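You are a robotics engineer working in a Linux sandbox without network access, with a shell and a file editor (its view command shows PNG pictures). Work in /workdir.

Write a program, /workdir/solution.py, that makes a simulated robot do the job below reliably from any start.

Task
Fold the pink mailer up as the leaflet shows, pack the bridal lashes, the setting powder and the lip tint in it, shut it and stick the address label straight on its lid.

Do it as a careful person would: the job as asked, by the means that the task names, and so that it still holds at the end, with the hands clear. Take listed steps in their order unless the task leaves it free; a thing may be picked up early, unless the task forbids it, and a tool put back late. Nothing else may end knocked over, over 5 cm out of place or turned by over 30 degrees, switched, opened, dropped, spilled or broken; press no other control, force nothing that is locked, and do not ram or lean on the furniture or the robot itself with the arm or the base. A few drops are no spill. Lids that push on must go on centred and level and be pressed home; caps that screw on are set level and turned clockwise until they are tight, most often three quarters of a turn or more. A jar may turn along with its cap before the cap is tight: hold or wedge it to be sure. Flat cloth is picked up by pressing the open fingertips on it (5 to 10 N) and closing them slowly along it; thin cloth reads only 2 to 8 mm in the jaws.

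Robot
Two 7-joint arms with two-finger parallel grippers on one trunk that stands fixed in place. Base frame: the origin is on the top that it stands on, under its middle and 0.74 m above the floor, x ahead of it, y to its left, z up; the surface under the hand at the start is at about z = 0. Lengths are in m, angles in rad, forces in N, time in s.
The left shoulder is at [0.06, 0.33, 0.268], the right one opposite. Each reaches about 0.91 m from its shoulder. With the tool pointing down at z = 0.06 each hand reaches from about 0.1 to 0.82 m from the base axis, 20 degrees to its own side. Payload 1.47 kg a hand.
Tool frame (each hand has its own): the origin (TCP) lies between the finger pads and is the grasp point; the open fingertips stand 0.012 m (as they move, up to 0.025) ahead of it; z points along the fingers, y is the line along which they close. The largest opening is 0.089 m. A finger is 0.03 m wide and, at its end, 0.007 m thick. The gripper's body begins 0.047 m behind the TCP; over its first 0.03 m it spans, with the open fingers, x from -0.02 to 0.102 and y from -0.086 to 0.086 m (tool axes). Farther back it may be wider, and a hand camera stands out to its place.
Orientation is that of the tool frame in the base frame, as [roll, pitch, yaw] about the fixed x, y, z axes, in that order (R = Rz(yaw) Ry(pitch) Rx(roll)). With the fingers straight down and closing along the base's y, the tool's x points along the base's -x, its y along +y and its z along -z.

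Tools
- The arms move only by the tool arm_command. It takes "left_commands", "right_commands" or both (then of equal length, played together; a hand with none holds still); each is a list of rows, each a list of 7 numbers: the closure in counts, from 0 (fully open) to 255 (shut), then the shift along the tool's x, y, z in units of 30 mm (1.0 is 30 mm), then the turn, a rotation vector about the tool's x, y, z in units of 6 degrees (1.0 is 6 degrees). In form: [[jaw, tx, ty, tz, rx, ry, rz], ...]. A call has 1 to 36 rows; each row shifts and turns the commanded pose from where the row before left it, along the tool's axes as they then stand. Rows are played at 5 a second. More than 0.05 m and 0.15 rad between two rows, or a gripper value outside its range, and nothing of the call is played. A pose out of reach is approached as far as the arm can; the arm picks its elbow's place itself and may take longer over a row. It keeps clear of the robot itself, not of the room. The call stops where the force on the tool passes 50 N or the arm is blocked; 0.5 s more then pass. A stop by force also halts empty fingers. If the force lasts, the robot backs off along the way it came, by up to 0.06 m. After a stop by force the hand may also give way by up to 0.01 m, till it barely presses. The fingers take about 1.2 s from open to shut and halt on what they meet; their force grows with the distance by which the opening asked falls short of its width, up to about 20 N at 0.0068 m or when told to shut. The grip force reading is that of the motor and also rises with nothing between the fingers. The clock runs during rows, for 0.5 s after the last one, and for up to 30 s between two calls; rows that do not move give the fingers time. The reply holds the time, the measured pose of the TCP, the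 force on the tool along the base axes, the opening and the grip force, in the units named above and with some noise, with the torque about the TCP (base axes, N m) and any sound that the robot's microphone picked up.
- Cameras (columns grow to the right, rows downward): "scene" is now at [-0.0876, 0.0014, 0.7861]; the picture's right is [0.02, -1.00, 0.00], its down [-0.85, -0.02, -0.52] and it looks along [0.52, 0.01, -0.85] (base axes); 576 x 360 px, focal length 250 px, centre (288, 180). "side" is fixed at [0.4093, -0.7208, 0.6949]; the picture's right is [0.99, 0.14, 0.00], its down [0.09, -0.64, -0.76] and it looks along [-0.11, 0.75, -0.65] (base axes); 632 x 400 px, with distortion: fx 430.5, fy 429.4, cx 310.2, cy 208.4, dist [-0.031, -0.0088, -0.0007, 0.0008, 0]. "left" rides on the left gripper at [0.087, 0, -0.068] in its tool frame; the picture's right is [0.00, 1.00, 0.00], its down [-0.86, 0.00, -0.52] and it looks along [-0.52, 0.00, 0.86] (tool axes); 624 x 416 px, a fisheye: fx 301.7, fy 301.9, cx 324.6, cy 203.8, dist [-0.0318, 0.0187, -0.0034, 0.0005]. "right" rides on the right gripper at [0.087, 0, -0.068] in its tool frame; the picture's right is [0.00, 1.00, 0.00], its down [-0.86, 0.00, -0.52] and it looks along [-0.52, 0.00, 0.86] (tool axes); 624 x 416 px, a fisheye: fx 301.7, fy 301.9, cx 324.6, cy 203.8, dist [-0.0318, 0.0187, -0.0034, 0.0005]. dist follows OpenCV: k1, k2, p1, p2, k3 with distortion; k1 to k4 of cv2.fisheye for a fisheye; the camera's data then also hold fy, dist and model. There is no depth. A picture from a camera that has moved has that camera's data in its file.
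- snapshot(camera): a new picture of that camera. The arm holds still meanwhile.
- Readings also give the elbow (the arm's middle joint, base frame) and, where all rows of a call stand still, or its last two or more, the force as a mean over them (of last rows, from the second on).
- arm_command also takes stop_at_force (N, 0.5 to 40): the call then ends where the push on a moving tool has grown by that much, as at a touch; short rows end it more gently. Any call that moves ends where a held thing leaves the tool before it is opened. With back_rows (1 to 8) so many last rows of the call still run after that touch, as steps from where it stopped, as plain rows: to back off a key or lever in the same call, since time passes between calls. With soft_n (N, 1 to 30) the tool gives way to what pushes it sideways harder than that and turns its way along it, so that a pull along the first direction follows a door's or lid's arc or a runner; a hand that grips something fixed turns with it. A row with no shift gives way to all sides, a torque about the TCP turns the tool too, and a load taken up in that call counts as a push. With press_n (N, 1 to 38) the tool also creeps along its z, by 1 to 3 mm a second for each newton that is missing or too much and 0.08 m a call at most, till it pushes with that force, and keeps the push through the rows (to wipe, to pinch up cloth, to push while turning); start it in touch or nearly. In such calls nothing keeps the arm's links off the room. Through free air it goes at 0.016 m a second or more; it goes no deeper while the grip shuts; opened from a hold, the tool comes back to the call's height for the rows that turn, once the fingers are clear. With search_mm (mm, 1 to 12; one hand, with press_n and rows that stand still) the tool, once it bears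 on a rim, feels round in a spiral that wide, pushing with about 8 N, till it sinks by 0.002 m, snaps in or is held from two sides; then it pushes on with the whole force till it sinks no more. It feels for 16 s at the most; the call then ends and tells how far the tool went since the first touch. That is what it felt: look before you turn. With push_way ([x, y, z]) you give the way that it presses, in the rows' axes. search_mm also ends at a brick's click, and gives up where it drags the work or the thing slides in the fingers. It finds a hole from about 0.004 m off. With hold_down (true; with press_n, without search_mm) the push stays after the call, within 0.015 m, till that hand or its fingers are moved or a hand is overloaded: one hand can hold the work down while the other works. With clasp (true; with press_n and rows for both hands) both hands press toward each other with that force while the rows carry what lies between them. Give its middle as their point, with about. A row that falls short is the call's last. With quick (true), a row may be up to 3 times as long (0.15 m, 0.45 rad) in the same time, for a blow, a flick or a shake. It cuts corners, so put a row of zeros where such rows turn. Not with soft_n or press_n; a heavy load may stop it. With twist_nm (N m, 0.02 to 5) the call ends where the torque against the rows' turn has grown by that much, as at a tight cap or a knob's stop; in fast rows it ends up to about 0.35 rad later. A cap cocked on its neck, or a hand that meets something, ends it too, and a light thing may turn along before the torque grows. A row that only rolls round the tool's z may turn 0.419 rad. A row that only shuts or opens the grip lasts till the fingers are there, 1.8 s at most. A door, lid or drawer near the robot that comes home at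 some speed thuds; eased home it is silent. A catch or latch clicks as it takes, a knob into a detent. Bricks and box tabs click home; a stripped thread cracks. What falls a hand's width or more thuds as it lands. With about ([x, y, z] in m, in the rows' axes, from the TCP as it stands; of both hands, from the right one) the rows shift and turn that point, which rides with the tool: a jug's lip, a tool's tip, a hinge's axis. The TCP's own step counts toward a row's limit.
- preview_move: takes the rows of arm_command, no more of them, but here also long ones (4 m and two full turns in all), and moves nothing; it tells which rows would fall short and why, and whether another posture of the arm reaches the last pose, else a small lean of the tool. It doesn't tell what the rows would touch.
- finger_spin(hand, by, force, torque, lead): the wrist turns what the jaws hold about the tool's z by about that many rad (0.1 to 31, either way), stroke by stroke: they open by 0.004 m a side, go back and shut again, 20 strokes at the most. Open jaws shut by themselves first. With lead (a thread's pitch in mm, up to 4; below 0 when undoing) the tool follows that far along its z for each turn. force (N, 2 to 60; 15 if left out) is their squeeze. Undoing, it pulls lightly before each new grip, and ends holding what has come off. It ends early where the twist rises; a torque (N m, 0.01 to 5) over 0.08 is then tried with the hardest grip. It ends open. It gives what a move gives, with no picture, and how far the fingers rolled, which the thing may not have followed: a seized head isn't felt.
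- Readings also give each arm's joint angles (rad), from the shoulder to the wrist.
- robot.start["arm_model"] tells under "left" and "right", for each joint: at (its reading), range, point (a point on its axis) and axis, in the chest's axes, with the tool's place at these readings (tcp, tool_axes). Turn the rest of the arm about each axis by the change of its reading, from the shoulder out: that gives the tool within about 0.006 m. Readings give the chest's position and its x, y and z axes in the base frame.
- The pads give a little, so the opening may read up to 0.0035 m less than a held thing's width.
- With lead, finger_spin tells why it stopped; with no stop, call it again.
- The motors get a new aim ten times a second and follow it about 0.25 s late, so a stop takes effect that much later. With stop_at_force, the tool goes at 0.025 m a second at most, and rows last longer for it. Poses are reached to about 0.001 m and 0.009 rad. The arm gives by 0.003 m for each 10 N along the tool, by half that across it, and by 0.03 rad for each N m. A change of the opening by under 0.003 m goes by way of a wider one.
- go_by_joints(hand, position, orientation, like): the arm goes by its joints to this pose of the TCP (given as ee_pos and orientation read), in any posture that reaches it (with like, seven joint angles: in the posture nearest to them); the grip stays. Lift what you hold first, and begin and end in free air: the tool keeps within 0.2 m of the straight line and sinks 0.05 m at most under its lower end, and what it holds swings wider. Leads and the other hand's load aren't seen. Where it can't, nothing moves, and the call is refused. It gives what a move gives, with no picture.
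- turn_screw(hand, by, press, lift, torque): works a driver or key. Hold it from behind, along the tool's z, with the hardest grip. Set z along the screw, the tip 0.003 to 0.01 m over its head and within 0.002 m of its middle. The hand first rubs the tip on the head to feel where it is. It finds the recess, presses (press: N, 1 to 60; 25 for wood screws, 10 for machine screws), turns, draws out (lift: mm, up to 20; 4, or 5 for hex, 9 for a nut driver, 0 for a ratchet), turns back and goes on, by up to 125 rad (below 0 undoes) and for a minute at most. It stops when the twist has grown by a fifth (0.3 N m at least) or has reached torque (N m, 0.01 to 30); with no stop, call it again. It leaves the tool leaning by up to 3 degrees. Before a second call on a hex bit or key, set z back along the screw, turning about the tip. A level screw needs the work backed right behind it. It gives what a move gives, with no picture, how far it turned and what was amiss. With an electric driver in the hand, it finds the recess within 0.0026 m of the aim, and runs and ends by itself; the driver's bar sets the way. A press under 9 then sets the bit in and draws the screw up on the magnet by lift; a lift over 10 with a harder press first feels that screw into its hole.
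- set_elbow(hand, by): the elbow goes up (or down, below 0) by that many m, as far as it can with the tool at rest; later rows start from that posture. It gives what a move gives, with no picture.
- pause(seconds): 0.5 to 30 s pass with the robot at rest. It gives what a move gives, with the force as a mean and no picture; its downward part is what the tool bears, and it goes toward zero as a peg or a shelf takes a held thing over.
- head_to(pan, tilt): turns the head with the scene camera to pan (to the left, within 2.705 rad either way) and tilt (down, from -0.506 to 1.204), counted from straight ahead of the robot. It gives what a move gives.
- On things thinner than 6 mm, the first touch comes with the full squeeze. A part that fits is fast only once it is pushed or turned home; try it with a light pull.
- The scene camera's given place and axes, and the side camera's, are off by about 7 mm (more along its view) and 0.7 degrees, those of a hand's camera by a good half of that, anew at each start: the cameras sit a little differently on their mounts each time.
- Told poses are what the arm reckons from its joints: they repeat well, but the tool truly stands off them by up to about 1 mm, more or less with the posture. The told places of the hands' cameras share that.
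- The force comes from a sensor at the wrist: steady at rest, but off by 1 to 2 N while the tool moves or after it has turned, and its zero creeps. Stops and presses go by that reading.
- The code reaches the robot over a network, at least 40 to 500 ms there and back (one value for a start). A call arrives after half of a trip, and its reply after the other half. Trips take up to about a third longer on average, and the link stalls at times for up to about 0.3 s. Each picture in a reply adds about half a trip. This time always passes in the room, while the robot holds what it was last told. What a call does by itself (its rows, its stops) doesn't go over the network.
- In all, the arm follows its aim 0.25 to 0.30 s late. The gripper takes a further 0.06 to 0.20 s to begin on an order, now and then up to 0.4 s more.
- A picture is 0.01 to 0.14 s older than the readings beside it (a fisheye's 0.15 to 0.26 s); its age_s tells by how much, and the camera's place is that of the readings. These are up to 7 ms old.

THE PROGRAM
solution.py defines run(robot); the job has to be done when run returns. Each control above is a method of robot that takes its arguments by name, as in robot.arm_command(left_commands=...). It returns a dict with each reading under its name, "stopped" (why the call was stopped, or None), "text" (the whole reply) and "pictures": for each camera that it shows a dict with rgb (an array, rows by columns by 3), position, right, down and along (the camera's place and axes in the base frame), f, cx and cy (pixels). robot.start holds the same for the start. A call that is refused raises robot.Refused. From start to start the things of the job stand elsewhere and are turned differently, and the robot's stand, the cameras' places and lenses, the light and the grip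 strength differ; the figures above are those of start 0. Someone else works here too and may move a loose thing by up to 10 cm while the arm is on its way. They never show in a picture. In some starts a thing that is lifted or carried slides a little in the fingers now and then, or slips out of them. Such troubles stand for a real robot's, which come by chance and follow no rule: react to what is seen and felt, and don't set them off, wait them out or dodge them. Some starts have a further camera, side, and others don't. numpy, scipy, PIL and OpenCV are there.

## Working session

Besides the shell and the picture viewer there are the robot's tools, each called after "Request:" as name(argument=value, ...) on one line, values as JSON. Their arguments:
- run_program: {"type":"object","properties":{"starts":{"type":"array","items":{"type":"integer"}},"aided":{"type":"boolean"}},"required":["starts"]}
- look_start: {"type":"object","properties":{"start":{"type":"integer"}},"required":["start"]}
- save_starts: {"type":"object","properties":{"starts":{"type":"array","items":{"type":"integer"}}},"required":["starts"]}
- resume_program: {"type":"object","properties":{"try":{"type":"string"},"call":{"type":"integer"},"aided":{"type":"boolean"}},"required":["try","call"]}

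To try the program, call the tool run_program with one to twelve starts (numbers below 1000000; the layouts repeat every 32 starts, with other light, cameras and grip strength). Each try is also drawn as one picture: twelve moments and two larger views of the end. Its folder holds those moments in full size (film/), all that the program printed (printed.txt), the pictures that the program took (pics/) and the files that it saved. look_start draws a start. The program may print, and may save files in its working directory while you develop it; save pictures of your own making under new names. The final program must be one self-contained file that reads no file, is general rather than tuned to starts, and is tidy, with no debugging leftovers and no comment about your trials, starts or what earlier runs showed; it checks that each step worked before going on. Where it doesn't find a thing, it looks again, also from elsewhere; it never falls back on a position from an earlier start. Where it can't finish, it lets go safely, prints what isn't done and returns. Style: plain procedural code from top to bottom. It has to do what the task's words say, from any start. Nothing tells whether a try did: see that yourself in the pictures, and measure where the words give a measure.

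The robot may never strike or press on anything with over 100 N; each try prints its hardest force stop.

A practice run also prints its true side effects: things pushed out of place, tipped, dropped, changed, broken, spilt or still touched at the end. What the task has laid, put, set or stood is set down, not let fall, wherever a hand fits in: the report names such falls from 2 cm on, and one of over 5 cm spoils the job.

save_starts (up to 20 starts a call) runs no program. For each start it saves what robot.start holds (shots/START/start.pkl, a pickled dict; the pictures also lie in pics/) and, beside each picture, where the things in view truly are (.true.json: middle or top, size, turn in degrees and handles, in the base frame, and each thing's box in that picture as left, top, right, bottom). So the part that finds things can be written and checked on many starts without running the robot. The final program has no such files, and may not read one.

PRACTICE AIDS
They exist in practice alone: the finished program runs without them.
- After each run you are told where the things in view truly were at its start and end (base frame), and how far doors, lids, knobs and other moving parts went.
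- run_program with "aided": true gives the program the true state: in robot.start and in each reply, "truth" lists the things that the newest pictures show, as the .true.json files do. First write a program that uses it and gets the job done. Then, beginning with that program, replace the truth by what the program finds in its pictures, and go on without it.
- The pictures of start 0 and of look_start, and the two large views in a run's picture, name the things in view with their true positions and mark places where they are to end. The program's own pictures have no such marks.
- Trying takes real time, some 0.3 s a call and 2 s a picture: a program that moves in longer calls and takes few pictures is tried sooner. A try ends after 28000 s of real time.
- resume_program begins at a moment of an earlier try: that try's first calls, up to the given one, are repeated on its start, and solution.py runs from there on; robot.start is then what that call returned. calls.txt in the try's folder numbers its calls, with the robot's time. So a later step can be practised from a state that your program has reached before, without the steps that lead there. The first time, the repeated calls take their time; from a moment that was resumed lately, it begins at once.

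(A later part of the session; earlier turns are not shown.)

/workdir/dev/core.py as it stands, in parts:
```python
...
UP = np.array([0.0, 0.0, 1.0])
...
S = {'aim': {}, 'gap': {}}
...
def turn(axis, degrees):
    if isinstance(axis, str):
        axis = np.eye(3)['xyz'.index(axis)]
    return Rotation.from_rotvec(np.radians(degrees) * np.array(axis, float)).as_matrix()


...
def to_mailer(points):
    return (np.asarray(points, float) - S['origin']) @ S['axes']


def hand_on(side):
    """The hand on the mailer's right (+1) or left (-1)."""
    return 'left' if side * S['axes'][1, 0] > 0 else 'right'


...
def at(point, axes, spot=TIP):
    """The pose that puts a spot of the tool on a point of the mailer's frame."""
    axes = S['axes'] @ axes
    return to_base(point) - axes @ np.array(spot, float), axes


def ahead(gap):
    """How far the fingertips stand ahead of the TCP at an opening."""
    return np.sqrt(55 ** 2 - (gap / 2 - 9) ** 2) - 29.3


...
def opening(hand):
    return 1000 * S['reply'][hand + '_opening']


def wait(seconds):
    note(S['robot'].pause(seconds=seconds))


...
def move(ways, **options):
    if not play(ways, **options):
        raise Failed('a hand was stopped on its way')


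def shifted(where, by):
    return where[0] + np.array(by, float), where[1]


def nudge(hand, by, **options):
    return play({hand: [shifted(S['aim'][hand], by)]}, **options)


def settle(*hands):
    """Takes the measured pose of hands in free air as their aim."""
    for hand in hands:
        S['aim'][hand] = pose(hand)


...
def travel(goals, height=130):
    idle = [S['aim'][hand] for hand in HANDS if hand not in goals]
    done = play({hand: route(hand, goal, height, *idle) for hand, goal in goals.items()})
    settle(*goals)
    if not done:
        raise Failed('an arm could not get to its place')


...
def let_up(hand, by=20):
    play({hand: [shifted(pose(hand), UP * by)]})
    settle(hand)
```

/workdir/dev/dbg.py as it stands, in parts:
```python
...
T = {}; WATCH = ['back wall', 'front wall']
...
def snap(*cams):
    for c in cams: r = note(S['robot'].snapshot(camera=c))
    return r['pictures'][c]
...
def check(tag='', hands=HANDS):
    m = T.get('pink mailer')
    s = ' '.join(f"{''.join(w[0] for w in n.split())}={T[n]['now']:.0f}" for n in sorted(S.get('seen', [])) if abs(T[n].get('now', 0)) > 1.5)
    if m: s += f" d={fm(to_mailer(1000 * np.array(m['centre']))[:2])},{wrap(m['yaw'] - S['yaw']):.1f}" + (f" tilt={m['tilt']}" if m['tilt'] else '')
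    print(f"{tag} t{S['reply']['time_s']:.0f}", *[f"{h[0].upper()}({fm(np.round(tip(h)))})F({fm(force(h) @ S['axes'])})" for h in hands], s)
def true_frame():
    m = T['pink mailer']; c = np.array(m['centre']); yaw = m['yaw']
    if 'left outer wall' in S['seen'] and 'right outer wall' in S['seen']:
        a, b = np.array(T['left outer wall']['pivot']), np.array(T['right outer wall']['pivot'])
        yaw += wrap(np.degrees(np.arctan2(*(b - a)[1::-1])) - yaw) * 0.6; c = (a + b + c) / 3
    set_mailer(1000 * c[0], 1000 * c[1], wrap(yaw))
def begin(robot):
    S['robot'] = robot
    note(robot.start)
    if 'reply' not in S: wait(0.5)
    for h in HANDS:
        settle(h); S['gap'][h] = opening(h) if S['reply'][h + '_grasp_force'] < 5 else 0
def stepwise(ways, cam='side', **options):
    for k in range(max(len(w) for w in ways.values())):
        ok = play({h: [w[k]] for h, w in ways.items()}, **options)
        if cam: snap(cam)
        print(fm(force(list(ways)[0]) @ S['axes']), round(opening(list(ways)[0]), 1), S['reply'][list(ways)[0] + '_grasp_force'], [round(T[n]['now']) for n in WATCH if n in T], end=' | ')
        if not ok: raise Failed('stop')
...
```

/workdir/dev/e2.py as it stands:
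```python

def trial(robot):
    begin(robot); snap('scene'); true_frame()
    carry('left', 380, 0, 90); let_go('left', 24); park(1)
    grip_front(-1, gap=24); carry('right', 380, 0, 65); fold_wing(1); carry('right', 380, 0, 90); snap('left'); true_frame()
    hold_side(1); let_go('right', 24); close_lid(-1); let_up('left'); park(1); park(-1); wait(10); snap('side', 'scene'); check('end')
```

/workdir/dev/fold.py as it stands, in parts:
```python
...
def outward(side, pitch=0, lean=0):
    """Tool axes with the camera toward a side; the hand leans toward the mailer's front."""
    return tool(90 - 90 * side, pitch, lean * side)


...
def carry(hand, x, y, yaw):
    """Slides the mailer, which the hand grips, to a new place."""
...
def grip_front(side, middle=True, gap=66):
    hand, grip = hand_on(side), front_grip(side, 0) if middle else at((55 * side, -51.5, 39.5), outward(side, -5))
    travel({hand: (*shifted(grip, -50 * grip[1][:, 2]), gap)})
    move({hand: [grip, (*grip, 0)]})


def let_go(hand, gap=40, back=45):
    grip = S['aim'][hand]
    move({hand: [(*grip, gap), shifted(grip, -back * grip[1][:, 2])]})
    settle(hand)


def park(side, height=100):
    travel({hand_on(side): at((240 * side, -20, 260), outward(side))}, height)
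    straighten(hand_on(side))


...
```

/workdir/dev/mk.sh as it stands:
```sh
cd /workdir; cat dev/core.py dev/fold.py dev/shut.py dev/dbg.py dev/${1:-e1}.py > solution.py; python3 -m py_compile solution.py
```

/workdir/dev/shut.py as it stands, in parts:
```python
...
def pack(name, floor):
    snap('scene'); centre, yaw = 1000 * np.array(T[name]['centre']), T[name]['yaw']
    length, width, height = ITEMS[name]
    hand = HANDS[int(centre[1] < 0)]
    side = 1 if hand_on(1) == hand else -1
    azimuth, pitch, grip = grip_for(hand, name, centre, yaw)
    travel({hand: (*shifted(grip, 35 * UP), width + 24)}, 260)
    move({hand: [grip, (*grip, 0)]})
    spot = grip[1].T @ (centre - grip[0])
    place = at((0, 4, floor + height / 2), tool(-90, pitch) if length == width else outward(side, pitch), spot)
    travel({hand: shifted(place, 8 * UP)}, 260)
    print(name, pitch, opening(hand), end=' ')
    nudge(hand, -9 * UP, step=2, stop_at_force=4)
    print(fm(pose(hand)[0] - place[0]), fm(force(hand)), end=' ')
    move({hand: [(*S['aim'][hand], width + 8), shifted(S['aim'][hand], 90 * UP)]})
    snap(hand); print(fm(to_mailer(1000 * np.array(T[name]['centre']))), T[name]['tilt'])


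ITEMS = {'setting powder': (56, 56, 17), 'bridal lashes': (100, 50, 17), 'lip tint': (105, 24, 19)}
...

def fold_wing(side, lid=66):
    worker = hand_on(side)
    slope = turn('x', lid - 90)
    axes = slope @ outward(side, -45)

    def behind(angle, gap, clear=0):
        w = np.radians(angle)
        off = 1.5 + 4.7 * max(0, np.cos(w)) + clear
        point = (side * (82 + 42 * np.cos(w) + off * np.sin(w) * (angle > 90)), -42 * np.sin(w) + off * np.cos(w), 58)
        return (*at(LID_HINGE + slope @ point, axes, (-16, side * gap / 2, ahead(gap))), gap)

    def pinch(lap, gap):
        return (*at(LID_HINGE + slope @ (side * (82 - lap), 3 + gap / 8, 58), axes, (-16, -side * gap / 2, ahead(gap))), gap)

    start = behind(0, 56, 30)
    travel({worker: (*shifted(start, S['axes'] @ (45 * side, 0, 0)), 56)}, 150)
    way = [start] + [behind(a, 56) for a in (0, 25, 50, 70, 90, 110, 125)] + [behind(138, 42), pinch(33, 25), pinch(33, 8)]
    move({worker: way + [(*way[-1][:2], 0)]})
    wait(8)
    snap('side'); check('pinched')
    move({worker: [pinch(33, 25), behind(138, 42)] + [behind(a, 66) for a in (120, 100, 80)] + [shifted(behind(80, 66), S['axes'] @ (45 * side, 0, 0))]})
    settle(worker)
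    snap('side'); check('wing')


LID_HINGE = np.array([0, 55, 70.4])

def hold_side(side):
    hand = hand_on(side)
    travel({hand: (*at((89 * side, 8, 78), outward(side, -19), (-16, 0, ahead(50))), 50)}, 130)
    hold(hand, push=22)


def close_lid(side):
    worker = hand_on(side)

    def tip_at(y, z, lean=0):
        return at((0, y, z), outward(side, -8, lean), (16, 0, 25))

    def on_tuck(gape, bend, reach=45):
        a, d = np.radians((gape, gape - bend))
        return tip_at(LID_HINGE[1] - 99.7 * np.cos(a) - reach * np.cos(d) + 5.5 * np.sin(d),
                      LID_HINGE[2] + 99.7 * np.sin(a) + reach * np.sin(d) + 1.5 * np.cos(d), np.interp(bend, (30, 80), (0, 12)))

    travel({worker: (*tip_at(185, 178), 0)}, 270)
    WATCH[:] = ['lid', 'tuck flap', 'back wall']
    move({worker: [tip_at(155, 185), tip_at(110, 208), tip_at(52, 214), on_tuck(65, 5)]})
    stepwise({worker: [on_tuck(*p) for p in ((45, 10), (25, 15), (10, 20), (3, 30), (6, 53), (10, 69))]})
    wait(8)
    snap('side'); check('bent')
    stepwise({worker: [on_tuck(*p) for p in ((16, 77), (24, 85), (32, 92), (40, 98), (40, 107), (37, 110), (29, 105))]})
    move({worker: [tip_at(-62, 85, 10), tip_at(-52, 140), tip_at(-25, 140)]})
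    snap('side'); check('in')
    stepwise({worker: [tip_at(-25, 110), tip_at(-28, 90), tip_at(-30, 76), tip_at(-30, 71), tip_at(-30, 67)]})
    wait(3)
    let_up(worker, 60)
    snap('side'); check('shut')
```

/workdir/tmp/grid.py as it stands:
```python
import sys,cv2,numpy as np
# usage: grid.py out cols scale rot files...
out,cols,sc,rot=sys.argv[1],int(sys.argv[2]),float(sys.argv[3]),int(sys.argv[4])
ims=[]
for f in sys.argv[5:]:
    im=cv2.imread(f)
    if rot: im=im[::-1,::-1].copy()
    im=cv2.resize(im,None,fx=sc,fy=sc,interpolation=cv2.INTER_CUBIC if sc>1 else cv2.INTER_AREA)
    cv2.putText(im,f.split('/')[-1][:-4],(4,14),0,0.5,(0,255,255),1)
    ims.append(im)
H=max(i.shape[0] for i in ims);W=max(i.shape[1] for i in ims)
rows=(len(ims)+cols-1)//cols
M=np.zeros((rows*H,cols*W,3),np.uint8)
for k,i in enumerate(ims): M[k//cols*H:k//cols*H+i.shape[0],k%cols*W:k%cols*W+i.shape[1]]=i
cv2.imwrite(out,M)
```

Request:
resume_program(try="061_start0", call=176, aided=true)

```text
start 0: the program ran to its end; ended at 473 s after 70 calls; force stops 0; side effects: gift lashes was dropped, not set down; bridal lashes was let fall 7 cm into its place; picture: runs/062_start0/film.png
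truly, at the start (base frame, m): pink mailer middle [0.304, 0.05, 0.002], turned 94.0 degrees; bridal lashes middle [0.377, -0.289, 0.013], turned 89.0 degrees; pink mailer inside top [0.3, 0.05, 0.003], turned 94.0 degrees; setting powder middle [0.221, -0.285, 0.013], turned 89.0 degrees; lip tint middle [0.299, -0.287, 0.014], turned 89.0 degrees; address label middle [0.313, 0.386, 0.076], turned 79.0 degrees; pink mailer right front ear middle [0.381, 0.168, 0.002], turned to -0.0 degrees (shut 90.0, open 0.0); pink mailer front wall middle [0.39, 0.056, 0.002], turned to 0.0 degrees (shut 90.0, open 0.0); pink mailer right outer wall middle [0.296, 0.178, 0.002], turned to -0.0 degrees (shut 90.0, open 0.0); order tray middle [0.297, -0.287, 0.006], turned 89.0 degrees; pink mailer right wall top middle [0.294, 0.215, 0.002], turned to -0.0 degrees (shut 90.0, open 0.0); pink mailer left inner wall middle [0.317, -0.152, 0.002], turned to -0.0 degrees (shut 90.0, open 0.0); pink mailer right inner wall middle [0.291, 0.252, 0.002], turned to -0.0 degrees (shut 90.0, open 0.0); pink mailer left front ear middle [0.396, -0.057, 0.002], turned to -0.0 degrees (shut 90.0, open 0.0); pink mailer left wall top middle [0.315, -0.116, 0.002], turned to -0.0 degrees (shut 90.0, open 0.0); pink mailer right back ear middle [0.213, 0.157, 0.002], turned to 0.0 degrees (shut 90.0, open 0.0)
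truly, at the end (base frame, m): pink mailer middle [0.376, 0.0, 0.002], turned 88.0 degrees; bridal lashes middle [0.369, 0.001, 0.029], turned -94.0 degrees; setting powder middle [0.373, 0.0, 0.012], turned 88.0 degrees; lip tint middle [0.299, -0.287, 0.014], turned 89.0 degrees; address label middle [0.313, 0.386, 0.076], turned 79.0 degrees; pink mailer left lid wing middle [0.357, -0.106, 0.103], turned to -11.1 degrees (shut 90.0, open 0.0); pink mailer left wall top middle [0.373, -0.09, 0.07], turned to 94.9 degrees (shut 90.0, open 0.0); pink mailer right wall top middle [0.38, 0.09, 0.071], turned to 89.6 degrees (shut 90.0, open 0.0); pink mailer right lid wing middle [0.381, 0.076, 0.079], turned to 102.6 degrees (shut 90.0, open 0.0); pink mailer tuck flap middle [0.434, -0.002, 0.138], turned to 17.3 degrees (shut 90.0, open 0.0); pink mailer left outer wall middle [0.373, -0.094, 0.036], turned to 89.6 degrees (shut 90.0, open 0.0); pink mailer right outer wall middle [0.38, 0.093, 0.036], turned to 89.6 degrees (shut 90.0, open 0.0); pink mailer left inner wall middle [0.373, -0.087, 0.036], turned to 84.5 degrees (shut 90.0, open 0.0); pink mailer left back ear middle [0.344, -0.089, 0.035], turned to 89.4 degrees (shut 90.0, open 0.0); pink mailer lid middle [0.364, 0.0, 0.1], turned to 55.6 degrees (shut 90.0, open 0.0); order tray middle [0.297, -0.287, 0.006], turned 89.0 degrees
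truly, parts that move: pink mailer right front ear turns from 90 (shut) to 0 (open) degrees: -0 at the start, -0 to 90.1 on the way, 90 at the end; pink mailer front wall turns from 90 (shut) to 0 (open) degrees: 0 at the start, 0 to 91.1 on the way, 90.9 at the end; pink mailer right outer wall turns from 90 (shut) to 0 (open) degrees: -0 at the start, -0 to 90.4 on the way, 89.6 at the end; pink mailer right wall top turns from 90 (shut) to 0 (open) degrees: -0 at the start, -0 to 90 on the way, 89.6 at the end; pink mailer left inner wall turns from 90 (shut) to 0 (open) degrees: -0 at the start, -0 to 89.9 on the way, 84.5 at the end; pink mailer right inner wall turns from 90 (shut) to 0 (open) degrees: -0 at the start, -0 to 89.9 on the way, 89.8 at the end; pink mailer left front ear turns from 90 (shut) to 0 (open) degrees: -0 at the start, -0 to -0 on the way, -0 at the end; pink mailer left wall top turns from 90 (shut) to 0 (open) degrees: -0 at the start, -0 to 95 on the way, 94.9 at the end
pinched t396 L(60,74,114)F(2.2,-1.6,-0.3) R(1,-52,40)F(-0.2,3,-0.2) bw=89 fw=89 liw=90 low=90 lwt=90 l=-24 rfe=89 rlw=172 rwt=90 d=0.5,1.3,0.0
wing t398 L(143,66,112)F(1.2,-0.2,-2.7) R(1,-52,40)F(0.3,1.1,0) bw=89 fw=89 liw=90 low=90 lwt=90 rfe=89 riw=90 rlw=103 row=90 rwt=90 d=0.5,1.3,0.0
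0.2,1.8,0.8 0.0 16.2 [45, 3, 91] | 0.6,0.2,2 0.0 15.9 [67, 4, 91] | 0.1,1.1,1.5 0.0 14.3 [83, 5, 91] | 0.6,1.7,7.7 0.0 16.0 [87, 22, 91] | 0.1,-4.3,5.5 0.0 16.6 [87, 36, 91] | -1.5,-6.3,3.2 0.0 16.0 [87, 41, 91] | bent t431 L(102,7,64)F(2.4,3.6,21) R(14,-77,56)F(-1.9,-4.7,4.4) bw=91 fw=91 liw=84 lwt=95 l=87 rfe=90 riw=90 rlw=103 row=90 rwt=90 tf=42 d=-1.3,3,-2.0
-0.5,-3.5,3.3 0.0 16.2 [87, 34, 91] | 0.1,-1.7,1.5 0.0 16.3 [85, 25, 91] | 0.6,-1.2,1.5 0.0 16.4 [79, 24, 91] | -0.7,-0.3,1.3 0.0 16.4 [73, 23, 91] | -0.5,-1.1,1.8 0.0 16.4 [76, 23, 91] | 0.1,-2,2 0.0 15.6 [79, 23, 91] | 0.4,0.5,2 0.0 13.6 [86, 22, 91] | in t442 L(102,7,64)F(3.8,3.6,21.8) R(16,-26,142)F(-0.2,0.2,-0.3) bw=91 fw=91 llw=-11 lwt=95 l=53 rfe=90 riw=90 rlw=103 row=90 rwt=90 tf=22 d=-1.3,3,-2.0
0.1,0.7,0.5 0.0 16.5 [69, 22, 87] | -0.1,0.3,1.4 0.0 16.2 [80, 22, 88] | 0.5,1.2,2.1 0.0 16.4 [89, 22, 88] | -2.2,2.7,7.8 0.0 13.8 [90, 18, 88] | -4.6,5.6,15.6 0.0 13.7 [90, 14, 88] | shut t454 L(102,6,64)F(3.8,3.6,21.2) R(15,-34,137)F(-0.1,0.6,-0.1) bw=89 fw=91 llw=-11 lwt=95 l=56 rfe=90 riw=90 rlw=103 row=90 rwt=90 tf=17 d=-1.3,2,-2.0
   ! stopped in row 1 (left hand): the held thing left the tool; the commanded pose is now the measured one
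end t472 L(240,-22,260)F(1.5,1.5,-2.3) R(-239,-20,260)F(-0.4,-0.1,0) lbe=89 liw=84 llw=-11 low=90 lwt=95 rfe=90 riw=90 rlw=103 row=90 rwt=90 tf=17 d=-1.3,3,-2.0
```

```bash
cd /workdir && diff <(sed -n 100,160p runs/061_start0/calls.txt) <(sed -n 100,160p runs/062_start0/calls.txt) -y -W 70 | sed -n 18,50p
```

```text
117 261.0 s arm_command			117 261.0 s arm_command
118 261.2 s snapshot			118 261.2 s snapshot
119 261.5 s snapshot			119 261.5 s snapshot
120 261.8 s snapshot			120 261.8 s snapshot
121 262.1 s snapshot			121 262.1 s snapshot
122 266.7 s arm_command			122 266.7 s arm_command
123 269.0 s arm_command			123 269.0 s arm_command
124 273.6 s arm_command			124 273.6 s arm_command
125 275.5 s arm_command		  |	125 275.1 s arm_command
126 277.3 s arm_command		  |	126 277.6 s arm_command
127 277.5 s snapshot		  |	127 277.8 s snapshot
128 277.8 s snapshot		  |	128 278.1 s snapshot
129 283.0 s arm_command		  |	129 283.3 s arm_command
130 285.3 s arm_command		  |	130 286.8 s arm_command
131 293.3 s arm_command		  |	131 294.9 s arm_command
132 295.2 s arm_command		  |	132 296.7 s arm_command
133 296.8 s arm_command		  |	133 299.0 s arm_command
134 297.0 s snapshot		  |	134 299.2 s snapshot
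135 297.2 s snapshot		  |	135 299.5 s snapshot
136 304.9 s arm_command		  |	136 307.1 s arm_command
137 307.0 s arm_command		  |	137 309.4 s arm_command
138 314.9 s arm_command		  |	138 317.4 s arm_command
139 316.8 s arm_command		  |	139 319.1 s arm_command
140 318.6 s arm_command		  |	140 321.1 s arm_command
141 318.8 s snapshot		  |	141 321.2 s snapshot
142 321.2 s arm_command		  |	142 323.7 s arm_command
143 321.4 s snapshot		  |	143 323.9 s snapshot
144 324.4 s arm_command		  |	144 326.9 s arm_command
145 327.2 s arm_command		  |	145 329.6 s arm_command
146 329.5 s arm_command		  |	146 332.0 s arm_command
147 332.2 s arm_command		  |	147 334.5 s arm_command
148 333.4 s arm_command		  |	148 335.7 s arm_command
149 333.5 s snapshot		  |	149 335.9 s snapshot
```

```bash
cd /workdir && ls runs/062_start0/pics | grep png | head -5; ls runs/062_start0/film; python3 tmp/grid.py tmp/o.png 3 0.8 0 $(ls runs/062_start0/film/*.png | head -6)
```

```text
216_scene.png
227_side.png
229_side.png
231_left.png
240_side.png
00_261s.png
01_275s.png
02_295s.png
03_317s.png
04_335s.png
05_353s.png
06_387s.png
07_409s.png
08_431s.png
09_454s.png
10_472s.png
11_473s.png
```

View /workdir/tmp/o.png

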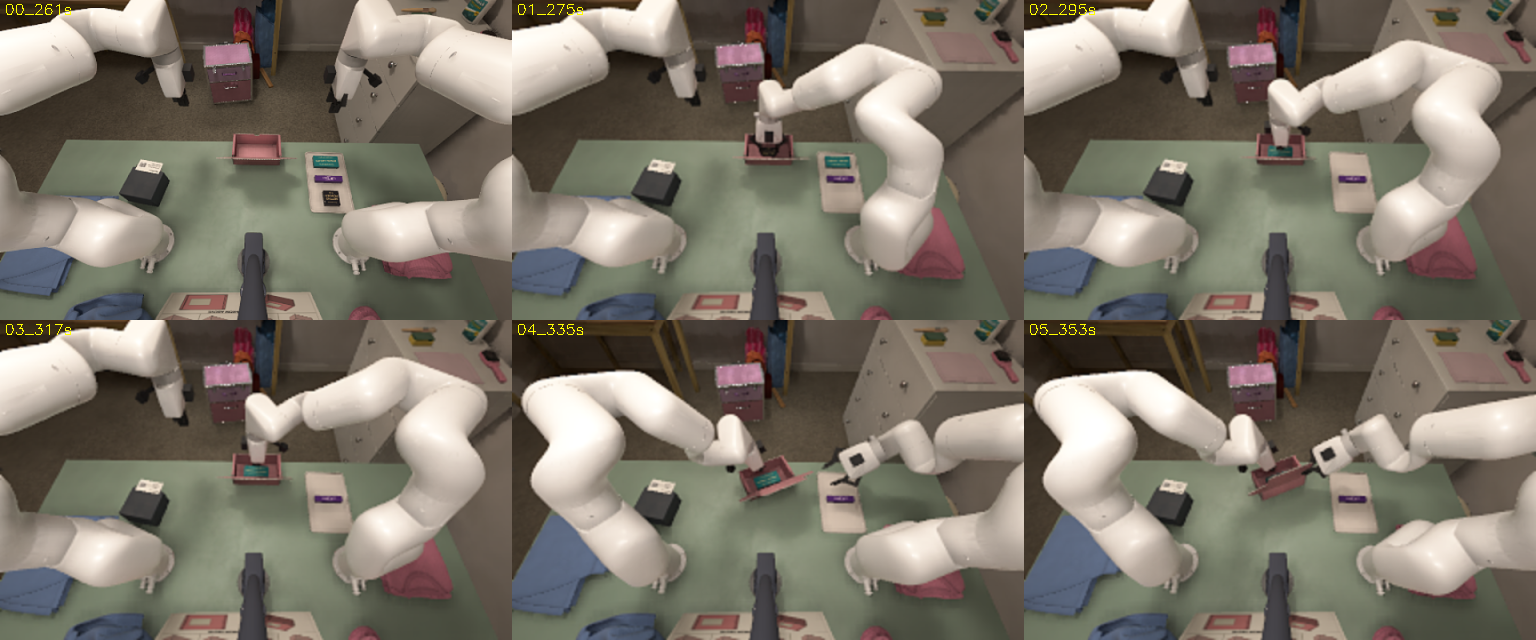

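```bash
cd /workdir
python3 - <<'E'
s=open('dev/shut.py').read()
s=s.replace("nudge(hand, -9 * UP, step=2, stop_at_force=4)","nudge(hand, -8.5 * UP, step=3)")
s=s.replace("for p in ((45, 10), (25, 15), (10, 20), (3, 30), (6, 53), (10, 69))]})","for p in ((45, 5), (25, 5), (7, 5), (3, 30), (3, 55))] + [tip_at(-68, 42, 12), tip_at(-58, 42, 12)]})")
s=s.replace("[on_tuck(*p) for p in ((16, 77), (24, 85), (32, 92), (40, 98), (40, 107), (37, 110), (29, 105))]","[tip_at(y, z, 12) for y, z in ((-57, 55), (-56, 68), (-53, 80), (-47, 89), (-38, 90), (-34, 88), (-38, 76))]")
open('dev/shut.py','w').write(s)
open('dev/e2.py','w').write('''
def trial(robot):
    begin(robot); snap('scene'); true_frame()
    floor = 3
    for name, size in ITEMS.items():
        pack(name, floor); floor += size[2]
    park(-1, 260); snap('scene'); true_frame()
    grip_front(1, gap=24); carry('left', 380, 0, 115); fold_wing(-1); park(-1)
    carry('left', 380, 0, 90); let_go('left', 24); park(1)
    grip_front(-1, gap=24); carry('right', 380, 0, 65); fold_wing(1); carry('right', 380, 0, 90); snap('left'); true_frame()
    hold_side(1); let_go('right', 24); close_lid(-1); let_up('left'); park(1); park(-1); wait(10); snap('side', 'scene'); check('end')
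''')
s=open('dev/dbg.py').read()
s=s.replace("if abs(T[n].get('now', 0)) > 1.5)","if abs(T[n].get('now', 0)) > 1.5 and abs(T[n]['now'] - 90) > 1.5)")
open('dev/dbg.py','w').write(s)
E
sh dev/mk.sh e2
```

```text
(no output)
```

Request:
resume_program(try="059_start0", call=119, aided=true)

```text
start 0: the program ran to its end; ended at 461 s after 105 calls; force stops 0; side effects: none; picture: runs/063_start0/film.png
truly, at the start (base frame, m): pink mailer middle [0.304, 0.05, 0.002], turned 94.0 degrees; bridal lashes middle [0.377, -0.289, 0.013], turned 89.0 degrees; pink mailer inside top [0.3, 0.05, 0.003], turned 94.0 degrees; setting powder middle [0.221, -0.285, 0.013], turned 89.0 degrees; lip tint middle [0.299, -0.287, 0.014], turned 89.0 degrees; address label middle [0.313, 0.386, 0.076], turned 79.0 degrees; pink mailer right front ear middle [0.381, 0.168, 0.002], turned to -0.0 degrees (shut 90.0, open 0.0); pink mailer front wall middle [0.39, 0.056, 0.002], turned to 0.0 degrees (shut 90.0, open 0.0); pink mailer right outer wall middle [0.296, 0.178, 0.002], turned to -0.0 degrees (shut 90.0, open 0.0); order tray middle [0.297, -0.287, 0.006], turned 89.0 degrees; pink mailer right wall top middle [0.294, 0.215, 0.002], turned to -0.0 degrees (shut 90.0, open 0.0); pink mailer left inner wall middle [0.317, -0.152, 0.002], turned to -0.0 degrees (shut 90.0, open 0.0); pink mailer right inner wall middle [0.291, 0.252, 0.002], turned to -0.0 degrees (shut 90.0, open 0.0); pink mailer left front ear middle [0.396, -0.057, 0.002], turned to -0.0 degrees (shut 90.0, open 0.0); pink mailer left wall top middle [0.315, -0.116, 0.002], turned to -0.0 degrees (shut 90.0, open 0.0); pink mailer right back ear middle [0.213, 0.157,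 0.002], turned to 0.0 degrees (shut 90.0, open 0.0)
truly, at the end (base frame, m): pink mailer middle [0.337, -0.022, 0.002], turned 100.0 degrees; bridal lashes middle [0.339, -0.022, 0.029], turned -81.0 degrees; lip tint middle [0.339, -0.023, 0.047], turned -82.0 degrees; address label middle [0.313, 0.386, 0.076], turned 79.0 degrees; pink mailer left lid wing middle [0.329, -0.101, 0.117], turned to 102.7 degrees (shut 90.0, open 0.0); pink mailer tuck flap middle [0.325, -0.024, 0.18], turned to 65.9 degrees (shut 90.0, open 0.0); pink mailer left wall top middle [0.352, -0.111, 0.071], turned to 88.7 degrees (shut 90.0, open 0.0); pink mailer right lid wing middle [0.285, 0.075, 0.119], turned to 26.1 degrees (shut 90.0, open 0.0); pink mailer left outer wall middle [0.352, -0.114, 0.036], turned to 89.6 degrees (shut 90.0, open 0.0); pink mailer left inner wall middle [0.351, -0.107, 0.037], turned to 90.7 degrees (shut 90.0, open 0.0); pink mailer lid middle [0.291, -0.03, 0.12], turned to 4.5 degrees (shut 90.0, open 0.0); pink mailer right wall top middle [0.321, 0.067, 0.07], turned to 94.8 degrees (shut 90.0, open 0.0); order tray middle [0.297, -0.287, 0.006], turned 89.0 degrees; pink mailer right outer wall middle [0.321, 0.07, 0.036], turned to 89.6 degrees (shut 90.0, open 0.0); pink mailer right inner wall middle [0.322, 0.063, 0.036], turned to 84.6 degrees (shut 90.0, open 0.0); label feeder middle [0.253, 0.397, 0.038], turned 79.0 degrees
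truly, parts that move: pink mailer right front ear turns from 90 (shut) to 0 (open) degrees: -0 at the start, -0 to 89.4 on the way, 89.4 at the end; pink mailer front wall turns from 90 (shut) to 0 (open) degrees: 0 at the start, 0 to 90.3 on the way, 90.2 at the end; pink mailer right outer wall turns from 90 (shut) to 0 (open) degrees: -0 at the start, -0 to 90.3 on the way, 89.6 at the end; pink mailer right wall top turns from 90 (shut) to 0 (open) degrees: -0 at the start, -0 to 97.1 on the way, 94.8 at the end; pink mailer left inner wall turns from 90 (shut) to 0 (open) degrees: -0 at the start, -0 to 90.7 on the way, 90.7 at the end; pink mailer right inner wall turns from 90 (shut) to 0 (open) degrees: -0 at the start, -0 to 89.9 on the way, 84.6 at the end; pink mailer left front ear turns from 90 (shut) to 0 (open) degrees: -0 at the start, -0 to -0 on the way, -0 at the end; pink mailer left wall top turns from 90 (shut) to 0 (open) degrees: -0 at the start, -0 to 90 on the way, 88.7 at the end
setting powder -15 56.099999999999994 0.7,0.5,1.1 0.9,-0.6,2.8 -0,4.3,12 0
bridal lashes 0 49.2 1.6,0.8,2.9 -2.3,-2,7.6 -0,3.3,29 0
lip tint 0 23.8 1.3,0.5,0.8 -0.9,-0.2,3.2 -1,4.3,47 0
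pinched t349 L(1,-51,40)F(1.1,1.4,-1.7) R(-60,74,114)F(1,0.6,2) llw=172 l=-28 d=0.9,-0.4,0.0
wing t352 L(1,-51,40)F(0.9,-0.5,-1.5) R(-141,66,113)F(2,1.7,0.1) llw=104 d=0,0,0.0
pinched t385 L(60,74,113)F(1.2,0,-2.5) R(-0,-51,39)F(0.5,1.8,0.9) l=2 rlw=15 d=0.5,1.3,0.0
wing t388 L(141,65,113)F(1.1,0.1,-2.2) R(-0,-51,39)F(0.1,2.1,0.2) llw=103 l=4 rlw=15 d=0.5,1.3,0.0
   ! stopped in row 2 (left hand): the held thing left the tool; the commanded pose is now the measured one
0.7,1.5,3.8 0.0 16.5 [22, 45, 91] | 1.7,-1.3,2.2 0.0 16.6 [23, 93, 91] | 0.6,0.8,5.3 0.0 16.3 [23, 97, 91] | 1.5,-4.5,14.6 0.0 16.4 [23, 115, 91] | 0.4,-8.4,26.4 0.0 16.4 [23, 115, 91] | -1.2,-4.8,15.3 0.0 15.9 [23, 115, 91] | 0.4,0.4,0.9 0.0 16.2 [7, 64, 91] | bent t422 L(107,10,37)F(1.7,1,-2.1) R(17,-57,43)F(0.6,0.6,0.9) l=7 riw=85 rlw=36 rwt=95 tf=64 d=-16,7,5.0
0.4,0.7,0.8 0.0 16.4 [7, 64, 91] | 0.3,0.7,0.9 0.0 16.2 [6, 64, 91] | 0.4,0.5,1.2 0.0 16.0 [6, 64, 91] | 0.5,0.7,1 0.0 16.4 [6, 64, 91] | 0.4,0.3,1 0.0 15.8 [3, 64, 91] | 0.5,0.7,0.9 0.0 16.4 [1, 64, 91] | 0.1,0.4,0.7 0.0 16.6 [1, 64, 91] | in t433 L(107,10,37)F(1.4,0.6,-2.1) R(16,-24,142)F(0.2,0.3,1.2) llw=103 l=-2 riw=85 rlw=27 rwt=95 tf=68 d=-18,11,7.0
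0.9,-0.4,2.1 0.0 15.7 [-2, 97, 91] | 1.4,0.1,2.3 0.0 16.3 [6, 110, 91] | -0,0.1,2.8 0.0 15.5 [18, 111, 91] | 0,-0.4,2.8 0.0 16.3 [20, 114, 91] | 0.1,-0.4,2.4 0.0 16.4 [23, 112, 91] | shut t444 L(107,10,37)F(1.3,0.6,-2.1) R(16,-28,127)F(0.6,0.5,0.5) llw=103 l=4 riw=85 rlw=26 rwt=95 tf=66 d=-23,42,10.0
end t460 L(240,-19,260)F(1.3,1.5,-2.4) R(-239,-21,261)F(-0,0.3,0.5) llw=103 l=4 rlw=26 rwt=95 tf=66 d=-23,42,10.0
```

```bash
cd /workdir
python3 - <<'E'
s=open('dev/shut.py').read()
a=s.index("def fold_wing"); b=s.index("LID_HINGE = ")
s=s[:a]+'''def fold_wing(side, lid):
    worker = hand_on(side)
    slope = turn('x', lid - 90)
    axes = turn('x', lid - 82) @ outward(side, -45)

    def finger(out, forward, gap):
        return (*at(LID_HINGE + slope @ (side * (82 + out), -forward, 52), axes, (-16, side * gap / 2, ahead(gap))), gap)

    travel({worker: finger(95, -30, 56)}, 150)
    way = [finger(*p) for p in ((49, -30, 56), (49, -6, 56), (42, 25, 56), (29, 45, 56), (15, 52, 56), (0, 52, 60), (-15, 46, 60), (-26, 37, 52),
                                (-32, 29, 40), (-34, 20, 25), (-34, 9, 8), (-34, 5, 0))]
    move({worker: way})
    wait(7)
    snap('side'); check(f'pinched {opening(worker):.1f}')
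    move({worker: way[-3:3:-1] + [finger(60, 52, 56)]})
    settle(worker)


'''+s[b:]
open('dev/shut.py','w').write(s)
s=open('dev/dbg.py').read()
s+='''
def true_lid():
    snap('side', 'scene'); c = to_mailer(1000 * np.array(T['lid']['centre'])) - LID_HINGE
    return np.degrees(np.arctan2(c[2], c[1]))
'''
open('dev/dbg.py','w').write(s)
open('dev/e2.py','w').write('''
def trial(robot):
    begin(robot); snap('scene'); true_frame(); lid = true_lid(); print(lid)
    grip_front(1, gap=24); carry('left', 380, 0, 115); fold_wing(-1, lid); park(-1)
    carry('left', 380, 0, 90); let_go('left', 24); park(1); lid = true_lid(); print(lid)
    grip_front(-1, gap=24); carry('right', 380, 0, 65); fold_wing(1, lid); carry('right', 380, 0, 90); snap('left'); true_frame()
    hold_side(1); let_go('right', 24); close_lid(-1); let_up('left'); park(1); park(-1); wait(10); snap('side', 'scene'); check('end')
''')
E
sh dev/mk.sh e2; sed -n 138,146p runs/063_start0/calls.txt
```

```text
138 315.1 s arm_command
139 316.4 s arm_command
140 318.2 s arm_command
141 318.4 s snapshot
142 321.2 s arm_command
143 321.4 s snapshot
144 324.4 s arm_command
145 326.8 s arm_command
146 329.1 s arm_command
```

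Request:
resume_program(try="063_start0", call=143, aided=true)

```text
start 0: the program crashed; ended at 322 s after 3 calls; force stops 0; side effects: none; picture: runs/064_start0/film.png
truly, at the start (base frame, m): pink mailer middle [0.304, 0.05, 0.002], turned 94.0 degrees; bridal lashes middle [0.377, -0.289, 0.013], turned 89.0 degrees; pink mailer inside top [0.3, 0.05, 0.003], turned 94.0 degrees; setting powder middle [0.221, -0.285, 0.013], turned 89.0 degrees; lip tint middle [0.299, -0.287, 0.014], turned 89.0 degrees; address label middle [0.313, 0.386, 0.076], turned 79.0 degrees; pink mailer right front ear middle [0.381, 0.168, 0.002], turned to -0.0 degrees (shut 90.0, open 0.0); pink mailer front wall middle [0.39, 0.056, 0.002], turned to 0.0 degrees (shut 90.0, open 0.0); pink mailer right outer wall middle [0.296, 0.178, 0.002], turned to -0.0 degrees (shut 90.0, open 0.0); order tray middle [0.297, -0.287, 0.006], turned 89.0 degrees; pink mailer right wall top middle [0.294, 0.215, 0.002], turned to -0.0 degrees (shut 90.0, open 0.0); pink mailer left inner wall middle [0.317, -0.152, 0.002], turned to -0.0 degrees (shut 90.0, open 0.0); pink mailer right inner wall middle [0.291, 0.252, 0.002], turned to -0.0 degrees (shut 90.0, open 0.0); pink mailer left front ear middle [0.396, -0.057, 0.002], turned to -0.0 degrees (shut 90.0, open 0.0); pink mailer left wall top middle [0.315, -0.116, 0.002], turned to -0.0 degrees (shut 90.0, open 0.0); pink mailer right back ear middle [0.213, 0.157, 0.002], turned to 0.0 degrees (shut 90.0, open 0.0)
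truly, at the end (base frame, m): pink mailer middle [0.418, -0.008, 0.002], turned 90.0 degrees; bridal lashes middle [0.414, -0.008, 0.029], turned -90.0 degrees; pink mailer inside top [0.414, -0.008, 0.003], turned 90.0 degrees; setting powder middle [0.414, -0.008, 0.012], turned 89.0 degrees; lip tint middle [0.415, -0.009, 0.047], turned -90.0 degrees; address label middle [0.313, 0.386, 0.076], turned 79.0 degrees; pink mailer left lid wing middle [0.329, -0.115, 0.109], turned to 1.0 degrees (shut 90.0, open 0.0); pink mailer right lid wing middle [0.329, 0.1, 0.109], turned to -1.2 degrees (shut 90.0, open 0.0); pink mailer right wall top middle [0.418, 0.082, 0.071], turned to 90.0 degrees (shut 90.0, open 0.0); pink mailer left wall top middle [0.418, -0.098, 0.071], turned to 90.0 degrees (shut 90.0, open 0.0); pink mailer left outer wall middle [0.418, -0.101, 0.036], turned to 89.6 degrees (shut 90.0, open 0.0); pink mailer right outer wall middle [0.418, 0.086, 0.036], turned to 89.6 degrees (shut 90.0, open 0.0); pink mailer right front ear middle [0.447, 0.082, 0.035], turned to 89.4 degrees (shut 90.0, open 0.0); pink mailer left inner wall middle [0.418, -0.094, 0.037], turned to 89.4 degrees (shut 90.0, open 0.0); pink mailer right inner wall middle [0.418, 0.079, 0.037], turned to 89.4 degrees (shut 90.0, open 0.0); pink mailer left back ear middle [0.385, -0.098, 0.037], turned to 89.5 degrees (shut 90.0, open 0.0)
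truly, parts that move: pink mailer right front ear turns from 90 (shut) to 0 (open) degrees: -0 at the start, -0 to 89.4 on the way, 89.4 at the end; pink mailer front wall turns from 90 (shut) to 0 (open) degrees: 0 at the start, 0 to 89.3 on the way, 89.3 at the end; pink mailer right outer wall turns from 90 (shut) to 0 (open) degrees: -0 at the start, -0 to 89.6 on the way, 89.6 at the end; pink mailer right wall top turns from 90 (shut) to 0 (open) degrees: -0 at the start, -0 to 90 on the way, 90 at the end; pink mailer left inner wall turns from 90 (shut) to 0 (open) degrees: -0 at the start, -0 to 89.4 on the way, 89.4 at the end; pink mailer right inner wall turns from 90 (shut) to 0 (open) degrees: -0 at the start, -0 to 89.4 on the way, 89.4 at the end; pink mailer left front ear turns from 90 (shut) to 0 (open) degrees: -0 at the start, -0 to -0 on the way, -0 at the end; pink mailer left wall top turns from 90 (shut) to 0 (open) degrees: -0 at the start, -0 to 90 on the way, 90 at the end
Traceback (most recent call last):
  File "solution.py", line 595, in run
    try: _run(robot)
         ~~~~^^^^^^^
  File "solution.py", line 577, in run
    try: trial(robot)
         ~~~~~^^^^^^^
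  File "solution.py", line 603, in trial
    begin(robot); snap('scene'); true_frame(); lid = true_lid(); print(lid)
                                                     ~~~~~~~~^^
  File "solution.py", line 599, in true_lid
    snap('side', 'scene'); c = to_mailer(1000 * np.array(T['lid']['centre'])) - LID_HINGE
                                                         ~^^^^^^^
KeyError: 'lid'
```

```bash
cd /workdir && python3 - <<'E'
s=open('dev/dbg.py').read()
s=s.replace("np.array(T['lid']['centre'])) - LID_HINGE","np.array(T[[n for n in S['seen'] if 'wing' in n][0]]['pivot'])) - LID_HINGE")
open('dev/dbg.py','w').write(s)
E
sh dev/mk.sh e2
```

```text
(no output)
```

Request:
resume_program(try="063_start0", call=143, aided=true)

```text
start 0: the program ran to its end; ended at 458 s after 84 calls; force stops 0; side effects: none; picture: runs/065_start0/film.png
truly, at the start (base frame, m): pink mailer middle [0.304, 0.05, 0.002], turned 94.0 degrees; bridal lashes middle [0.377, -0.289, 0.013], turned 89.0 degrees; pink mailer inside top [0.3, 0.05, 0.003], turned 94.0 degrees; setting powder middle [0.221, -0.285, 0.013], turned 89.0 degrees; lip tint middle [0.299, -0.287, 0.014], turned 89.0 degrees; address label middle [0.313, 0.386, 0.076], turned 79.0 degrees; pink mailer right front ear middle [0.381, 0.168, 0.002], turned to -0.0 degrees (shut 90.0, open 0.0); pink mailer front wall middle [0.39, 0.056, 0.002], turned to 0.0 degrees (shut 90.0, open 0.0); pink mailer right outer wall middle [0.296, 0.178, 0.002], turned to -0.0 degrees (shut 90.0, open 0.0); order tray middle [0.297, -0.287, 0.006], turned 89.0 degrees; pink mailer right wall top middle [0.294, 0.215, 0.002], turned to -0.0 degrees (shut 90.0, open 0.0); pink mailer left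 inner wall middle [0.317, -0.152, 0.002], turned to -0.0 degrees (shut 90.0, open 0.0); pink mailer right inner wall middle [0.291, 0.252, 0.002], turned to -0.0 degrees (shut 90.0, open 0.0); pink mailer left front ear middle [0.396, -0.057, 0.002], turned to -0.0 degrees (shut 90.0, open 0.0); pink mailer left wall top middle [0.315, -0.116, 0.002], turned to -0.0 degrees (shut 90.0, open 0.0); pink mailer right back ear middle [0.213, 0.157, 0.002], turned to 0.0 degrees (shut 90.0, open 0.0)
truly, at the end (base frame, m): pink mailer middle [0.332, -0.002, 0.002], turned 88.0 degrees; bridal lashes middle [0.33, -0.002, 0.029], turned -92.0 degrees; lip tint middle [0.331, -0.003, 0.047], turned -92.0 degrees; address label middle [0.313, 0.386, 0.076], turned 79.0 degrees; pink mailer left wall top middle [0.329, -0.093, 0.071], turned to 88.8 degrees (shut 90.0, open 0.0); pink mailer left lid wing middle [0.334, -0.079, 0.079], turned to 102.9 degrees (shut 90.0, open 0.0); pink mailer right wall top middle [0.335, 0.088, 0.071], turned to 89.0 degrees (shut 90.0, open 0.0); pink mailer right lid wing middle [0.339, 0.074, 0.079], turned to 102.3 degrees (shut 90.0, open 0.0); pink mailer tuck flap middle [0.394, -0.004, 0.132], turned to 29.9 degrees (shut 90.0, open 0.0); pink mailer left outer wall middle [0.329, -0.096, 0.036], turned to 89.6 degrees (shut 90.0, open 0.0); pink mailer left inner wall middle [0.329, -0.089, 0.037], turned to 90.6 degrees (shut 90.0, open 0.0); pink mailer right outer wall middle [0.335, 0.091, 0.036], turned to 89.6 degrees (shut 90.0, open 0.0); order tray middle [0.297, -0.287, 0.006], turned 89.0 degrees; pink mailer lid middle [0.322, -0.002, 0.1], turned to 53.3 degrees (shut 90.0, open 0.0); label feeder middle [0.253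, 0.397, 0.038], turned 79.0 degrees; pink mailer front wall middle [0.383, -0.004, 0.036], turned to 91.1 degrees (shut 90.0, open 0.0)
truly, parts that move: pink mailer right front ear turns from 90 (shut) to 0 (open) degrees: -0 at the start, -0 to 90.1 on the way, 90 at the end; pink mailer front wall turns from 90 (shut) to 0 (open) degrees: 0 at the start, 0 to 91.1 on the way, 91.1 at the end; pink mailer right outer wall turns from 90 (shut) to 0 (open) degrees: -0 at the start, -0 to 90.4 on the way, 89.6 at the end; pink mailer right wall top turns from 90 (shut) to 0 (open) degrees: -0 at the start, -0 to 90 on the way, 89 at the end; pink mailer left inner wall turns from 90 (shut) to 0 (open) degrees: -0 at the start, -0 to 90.6 on the way, 90.6 at the end; pink mailer right inner wall turns from 90 (shut) to 0 (open) degrees: -0 at the start, -0 to 90.4 on the way, 90.4 at the end; pink mailer left front ear turns from 90 (shut) to 0 (open) degrees: -0 at the start, -0 to -0 on the way, -0 at the end; pink mailer left wall top turns from 90 (shut) to 0 (open) degrees: -0 at the start, -0 to 90 on the way, 88.8 at the end
47.87836949973404
pinched 9.2 t349 L(1,-51,39)F(1.7,-0.5,-2.2) R(-59,80,104)F(1,1.9,2.7) llw=172 l=-38 d=0.9,-0.4,-1.0
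60.46833965209111
pinched 7.6 t382 L(59,70,110)F(0.5,-1.8,3.7) R(0,-52,40)F(-0.1,3.7,0.6) l=-25 rlw=172 d=0.5,1.3,0.0
0.6,2.1,1.3 0.0 16.3 [44, 3, 91] | 1.1,1.6,1.8 0.0 16.4 [64, 3, 91] | 0.8,1.1,1.3 0.0 16.5 [83, 3, 91] | 0.3,1.4,8 0.0 16.4 [87, 23, 91] | -0.1,-2.9,11.2 0.0 16.4 [86, 47, 91] | -1.2,-7.7,4.1 0.0 16.5 [86, 54, 91] | -5.1,-12,4.6 0.0 16.1 [86, 56, 91] | bent t419 L(106,11,38)F(2.2,2.4,3.3) R(17,-59,44)F(-1.4,-2.7,3.6) llw=103 l=87 rlw=102 tf=43 d=-2.4,34.7,-1.8
   ! stopped in row 1 (left hand): the held thing left the tool; the commanded pose is now the measured one
1.1,0.4,2.9 0.0 15.9 [87, 40, 91] | -0.1,0.5,1.7 0.0 16.4 [79, 36, 91] | 0.9,-0.4,1.9 0.0 16.0 [74, 35, 91] | 0.3,0.1,1.5 0.0 16.3 [72, 34, 91] | 1.1,0,1.8 0.0 16.3 [72, 34, 91] | 0.7,-0.2,1.9 0.0 16.0 [74, 34, 91] | 0.3,0.8,1.7 0.0 16.3 [79, 33, 91] | in t430 L(106,11,38)F(1.2,0.7,-2) R(16,-25,142)F(0.6,0.5,1) llw=103 l=53 rlw=102 tf=30 d=-2.5,45.7,-1.8
0.5,0.4,1.8 0.0 15.7 [65, 30, 91] | 0.5,-0.1,1.7 0.0 16.4 [75, 30, 91] | 0.4,0.7,1.6 0.0 16.0 [82, 30, 91] | 0.3,0.4,1.5 0.0 16.4 [84, 30, 91] | -0.1,0.3,1.4 0.0 16.4 [86, 30, 91] | shut t441 L(106,11,38)F(1.3,0.8,-2) R(15,-30,128)F(0.3,1.1,0.5) llw=103 l=57 rlw=102 tf=30 d=-2.5,47.7,-1.8
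end t458 L(240,-20,261)F(1.3,1.5,-2.3) R(-240,-21,260)F(0.2,0.5,0.3) llw=103 rlw=102 tf=30 d=-2.5,47.7,-1.8
```

```bash
cd /workdir
python3 - <<'E'
s=open('dev/shut.py').read()
a=s.index("def close_lid")
s=s[:a]+'''def bend_tuck(side, lid):
    worker = hand_on(side)

    def pinch(lid, upright):
        attitude = turn('x', upright - 90)
        return at(LID_HINGE + turn('x', lid) @ (20 * side, 99.7, 0) + attitude @ (0, 0, 30), attitude @ outward(side, -15))

    grip = pinch(lid, 85)
    travel({worker: (*shifted(grip, S['axes'] @ (0, 18, 50)), 80)}, 270)
    move({worker: [shifted(grip, S['axes'] @ (0, 18, 0)), (*grip, 0)]})
    print(opening(worker))
    way = [pinch(*p) for p in np.linspace((lid, 85), (12, 129), 6)]
    move({worker: way[1:]})
    wait(7)
    snap('side'); check('tuck')
    move({worker: [pinch(30, 124), pinch(48, 119)]})
    let_go(worker, 50, 50)
    snap('side'); check('tuck')


def close_lid(side):
    worker = hand_on(side)

    def tip_at(y, z, lean=0):
        return at((0, y, z), outward(side, -8, lean), (16, 0, 25))

    def on_lid(angle, above=3):
        return tip_at(*(LID_HINGE + turn('x', angle) @ (0, 84, -above))[1:])

    travel({worker: (*tip_at(160, 112), 0)}, 270)
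    WATCH[:] = ['lid', 'tuck flap', 'back wall']
    move({worker: [tip_at(125, 130), tip_at(95, 147), on_lid(90, 7), on_lid(110, 6), on_lid(130, 5), on_lid(150), on_lid(174)]})
    wait(8)
    snap('side'); check('set')
    move({worker: [on_lid(150), on_lid(130, 8), tip_at(-50, 150, 12), tip_at(-74, 130, 12)]})
    snap('side'); check('free')
    stepwise({worker: [tip_at(y, z, 12) for y, z in ((-64, 110), (-55, 104), (-45, 101), (-33, 100), (-33, 88), (-38, 75))]})
    move({worker: [tip_at(-62, 85, 10), tip_at(-52, 140), tip_at(-25, 140)]})
    snap('side'); check('in')
    stepwise({worker: [tip_at(-25, 110), tip_at(-28, 90), tip_at(-30, 76), tip_at(-30, 71), tip_at(-30, 67)]})
    wait(3)
    let_up(worker, 60)
    snap('side'); check('shut')
'''
open('dev/shut.py','w').write(s)
open('dev/e2.py','w').write('''
def trial(robot):
    begin(robot); snap('left'); true_frame(); lid = true_lid(); print(lid)
    bend_tuck(1, lid)
    hold_side(1); let_go('right', 24); close_lid(-1); let_up('left'); park(1); park(-1); wait(10); snap('side', 'scene'); check('end')
''')
E
sh dev/mk.sh e2; grep -E " 38[0-9]\." runs/065_start0/calls.txt
```

```text
166 381.8 s pause
167 382.0 s snapshot
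168 385.0 s arm_command
169 387.4 s arm_command
170 387.6 s snapshot
```

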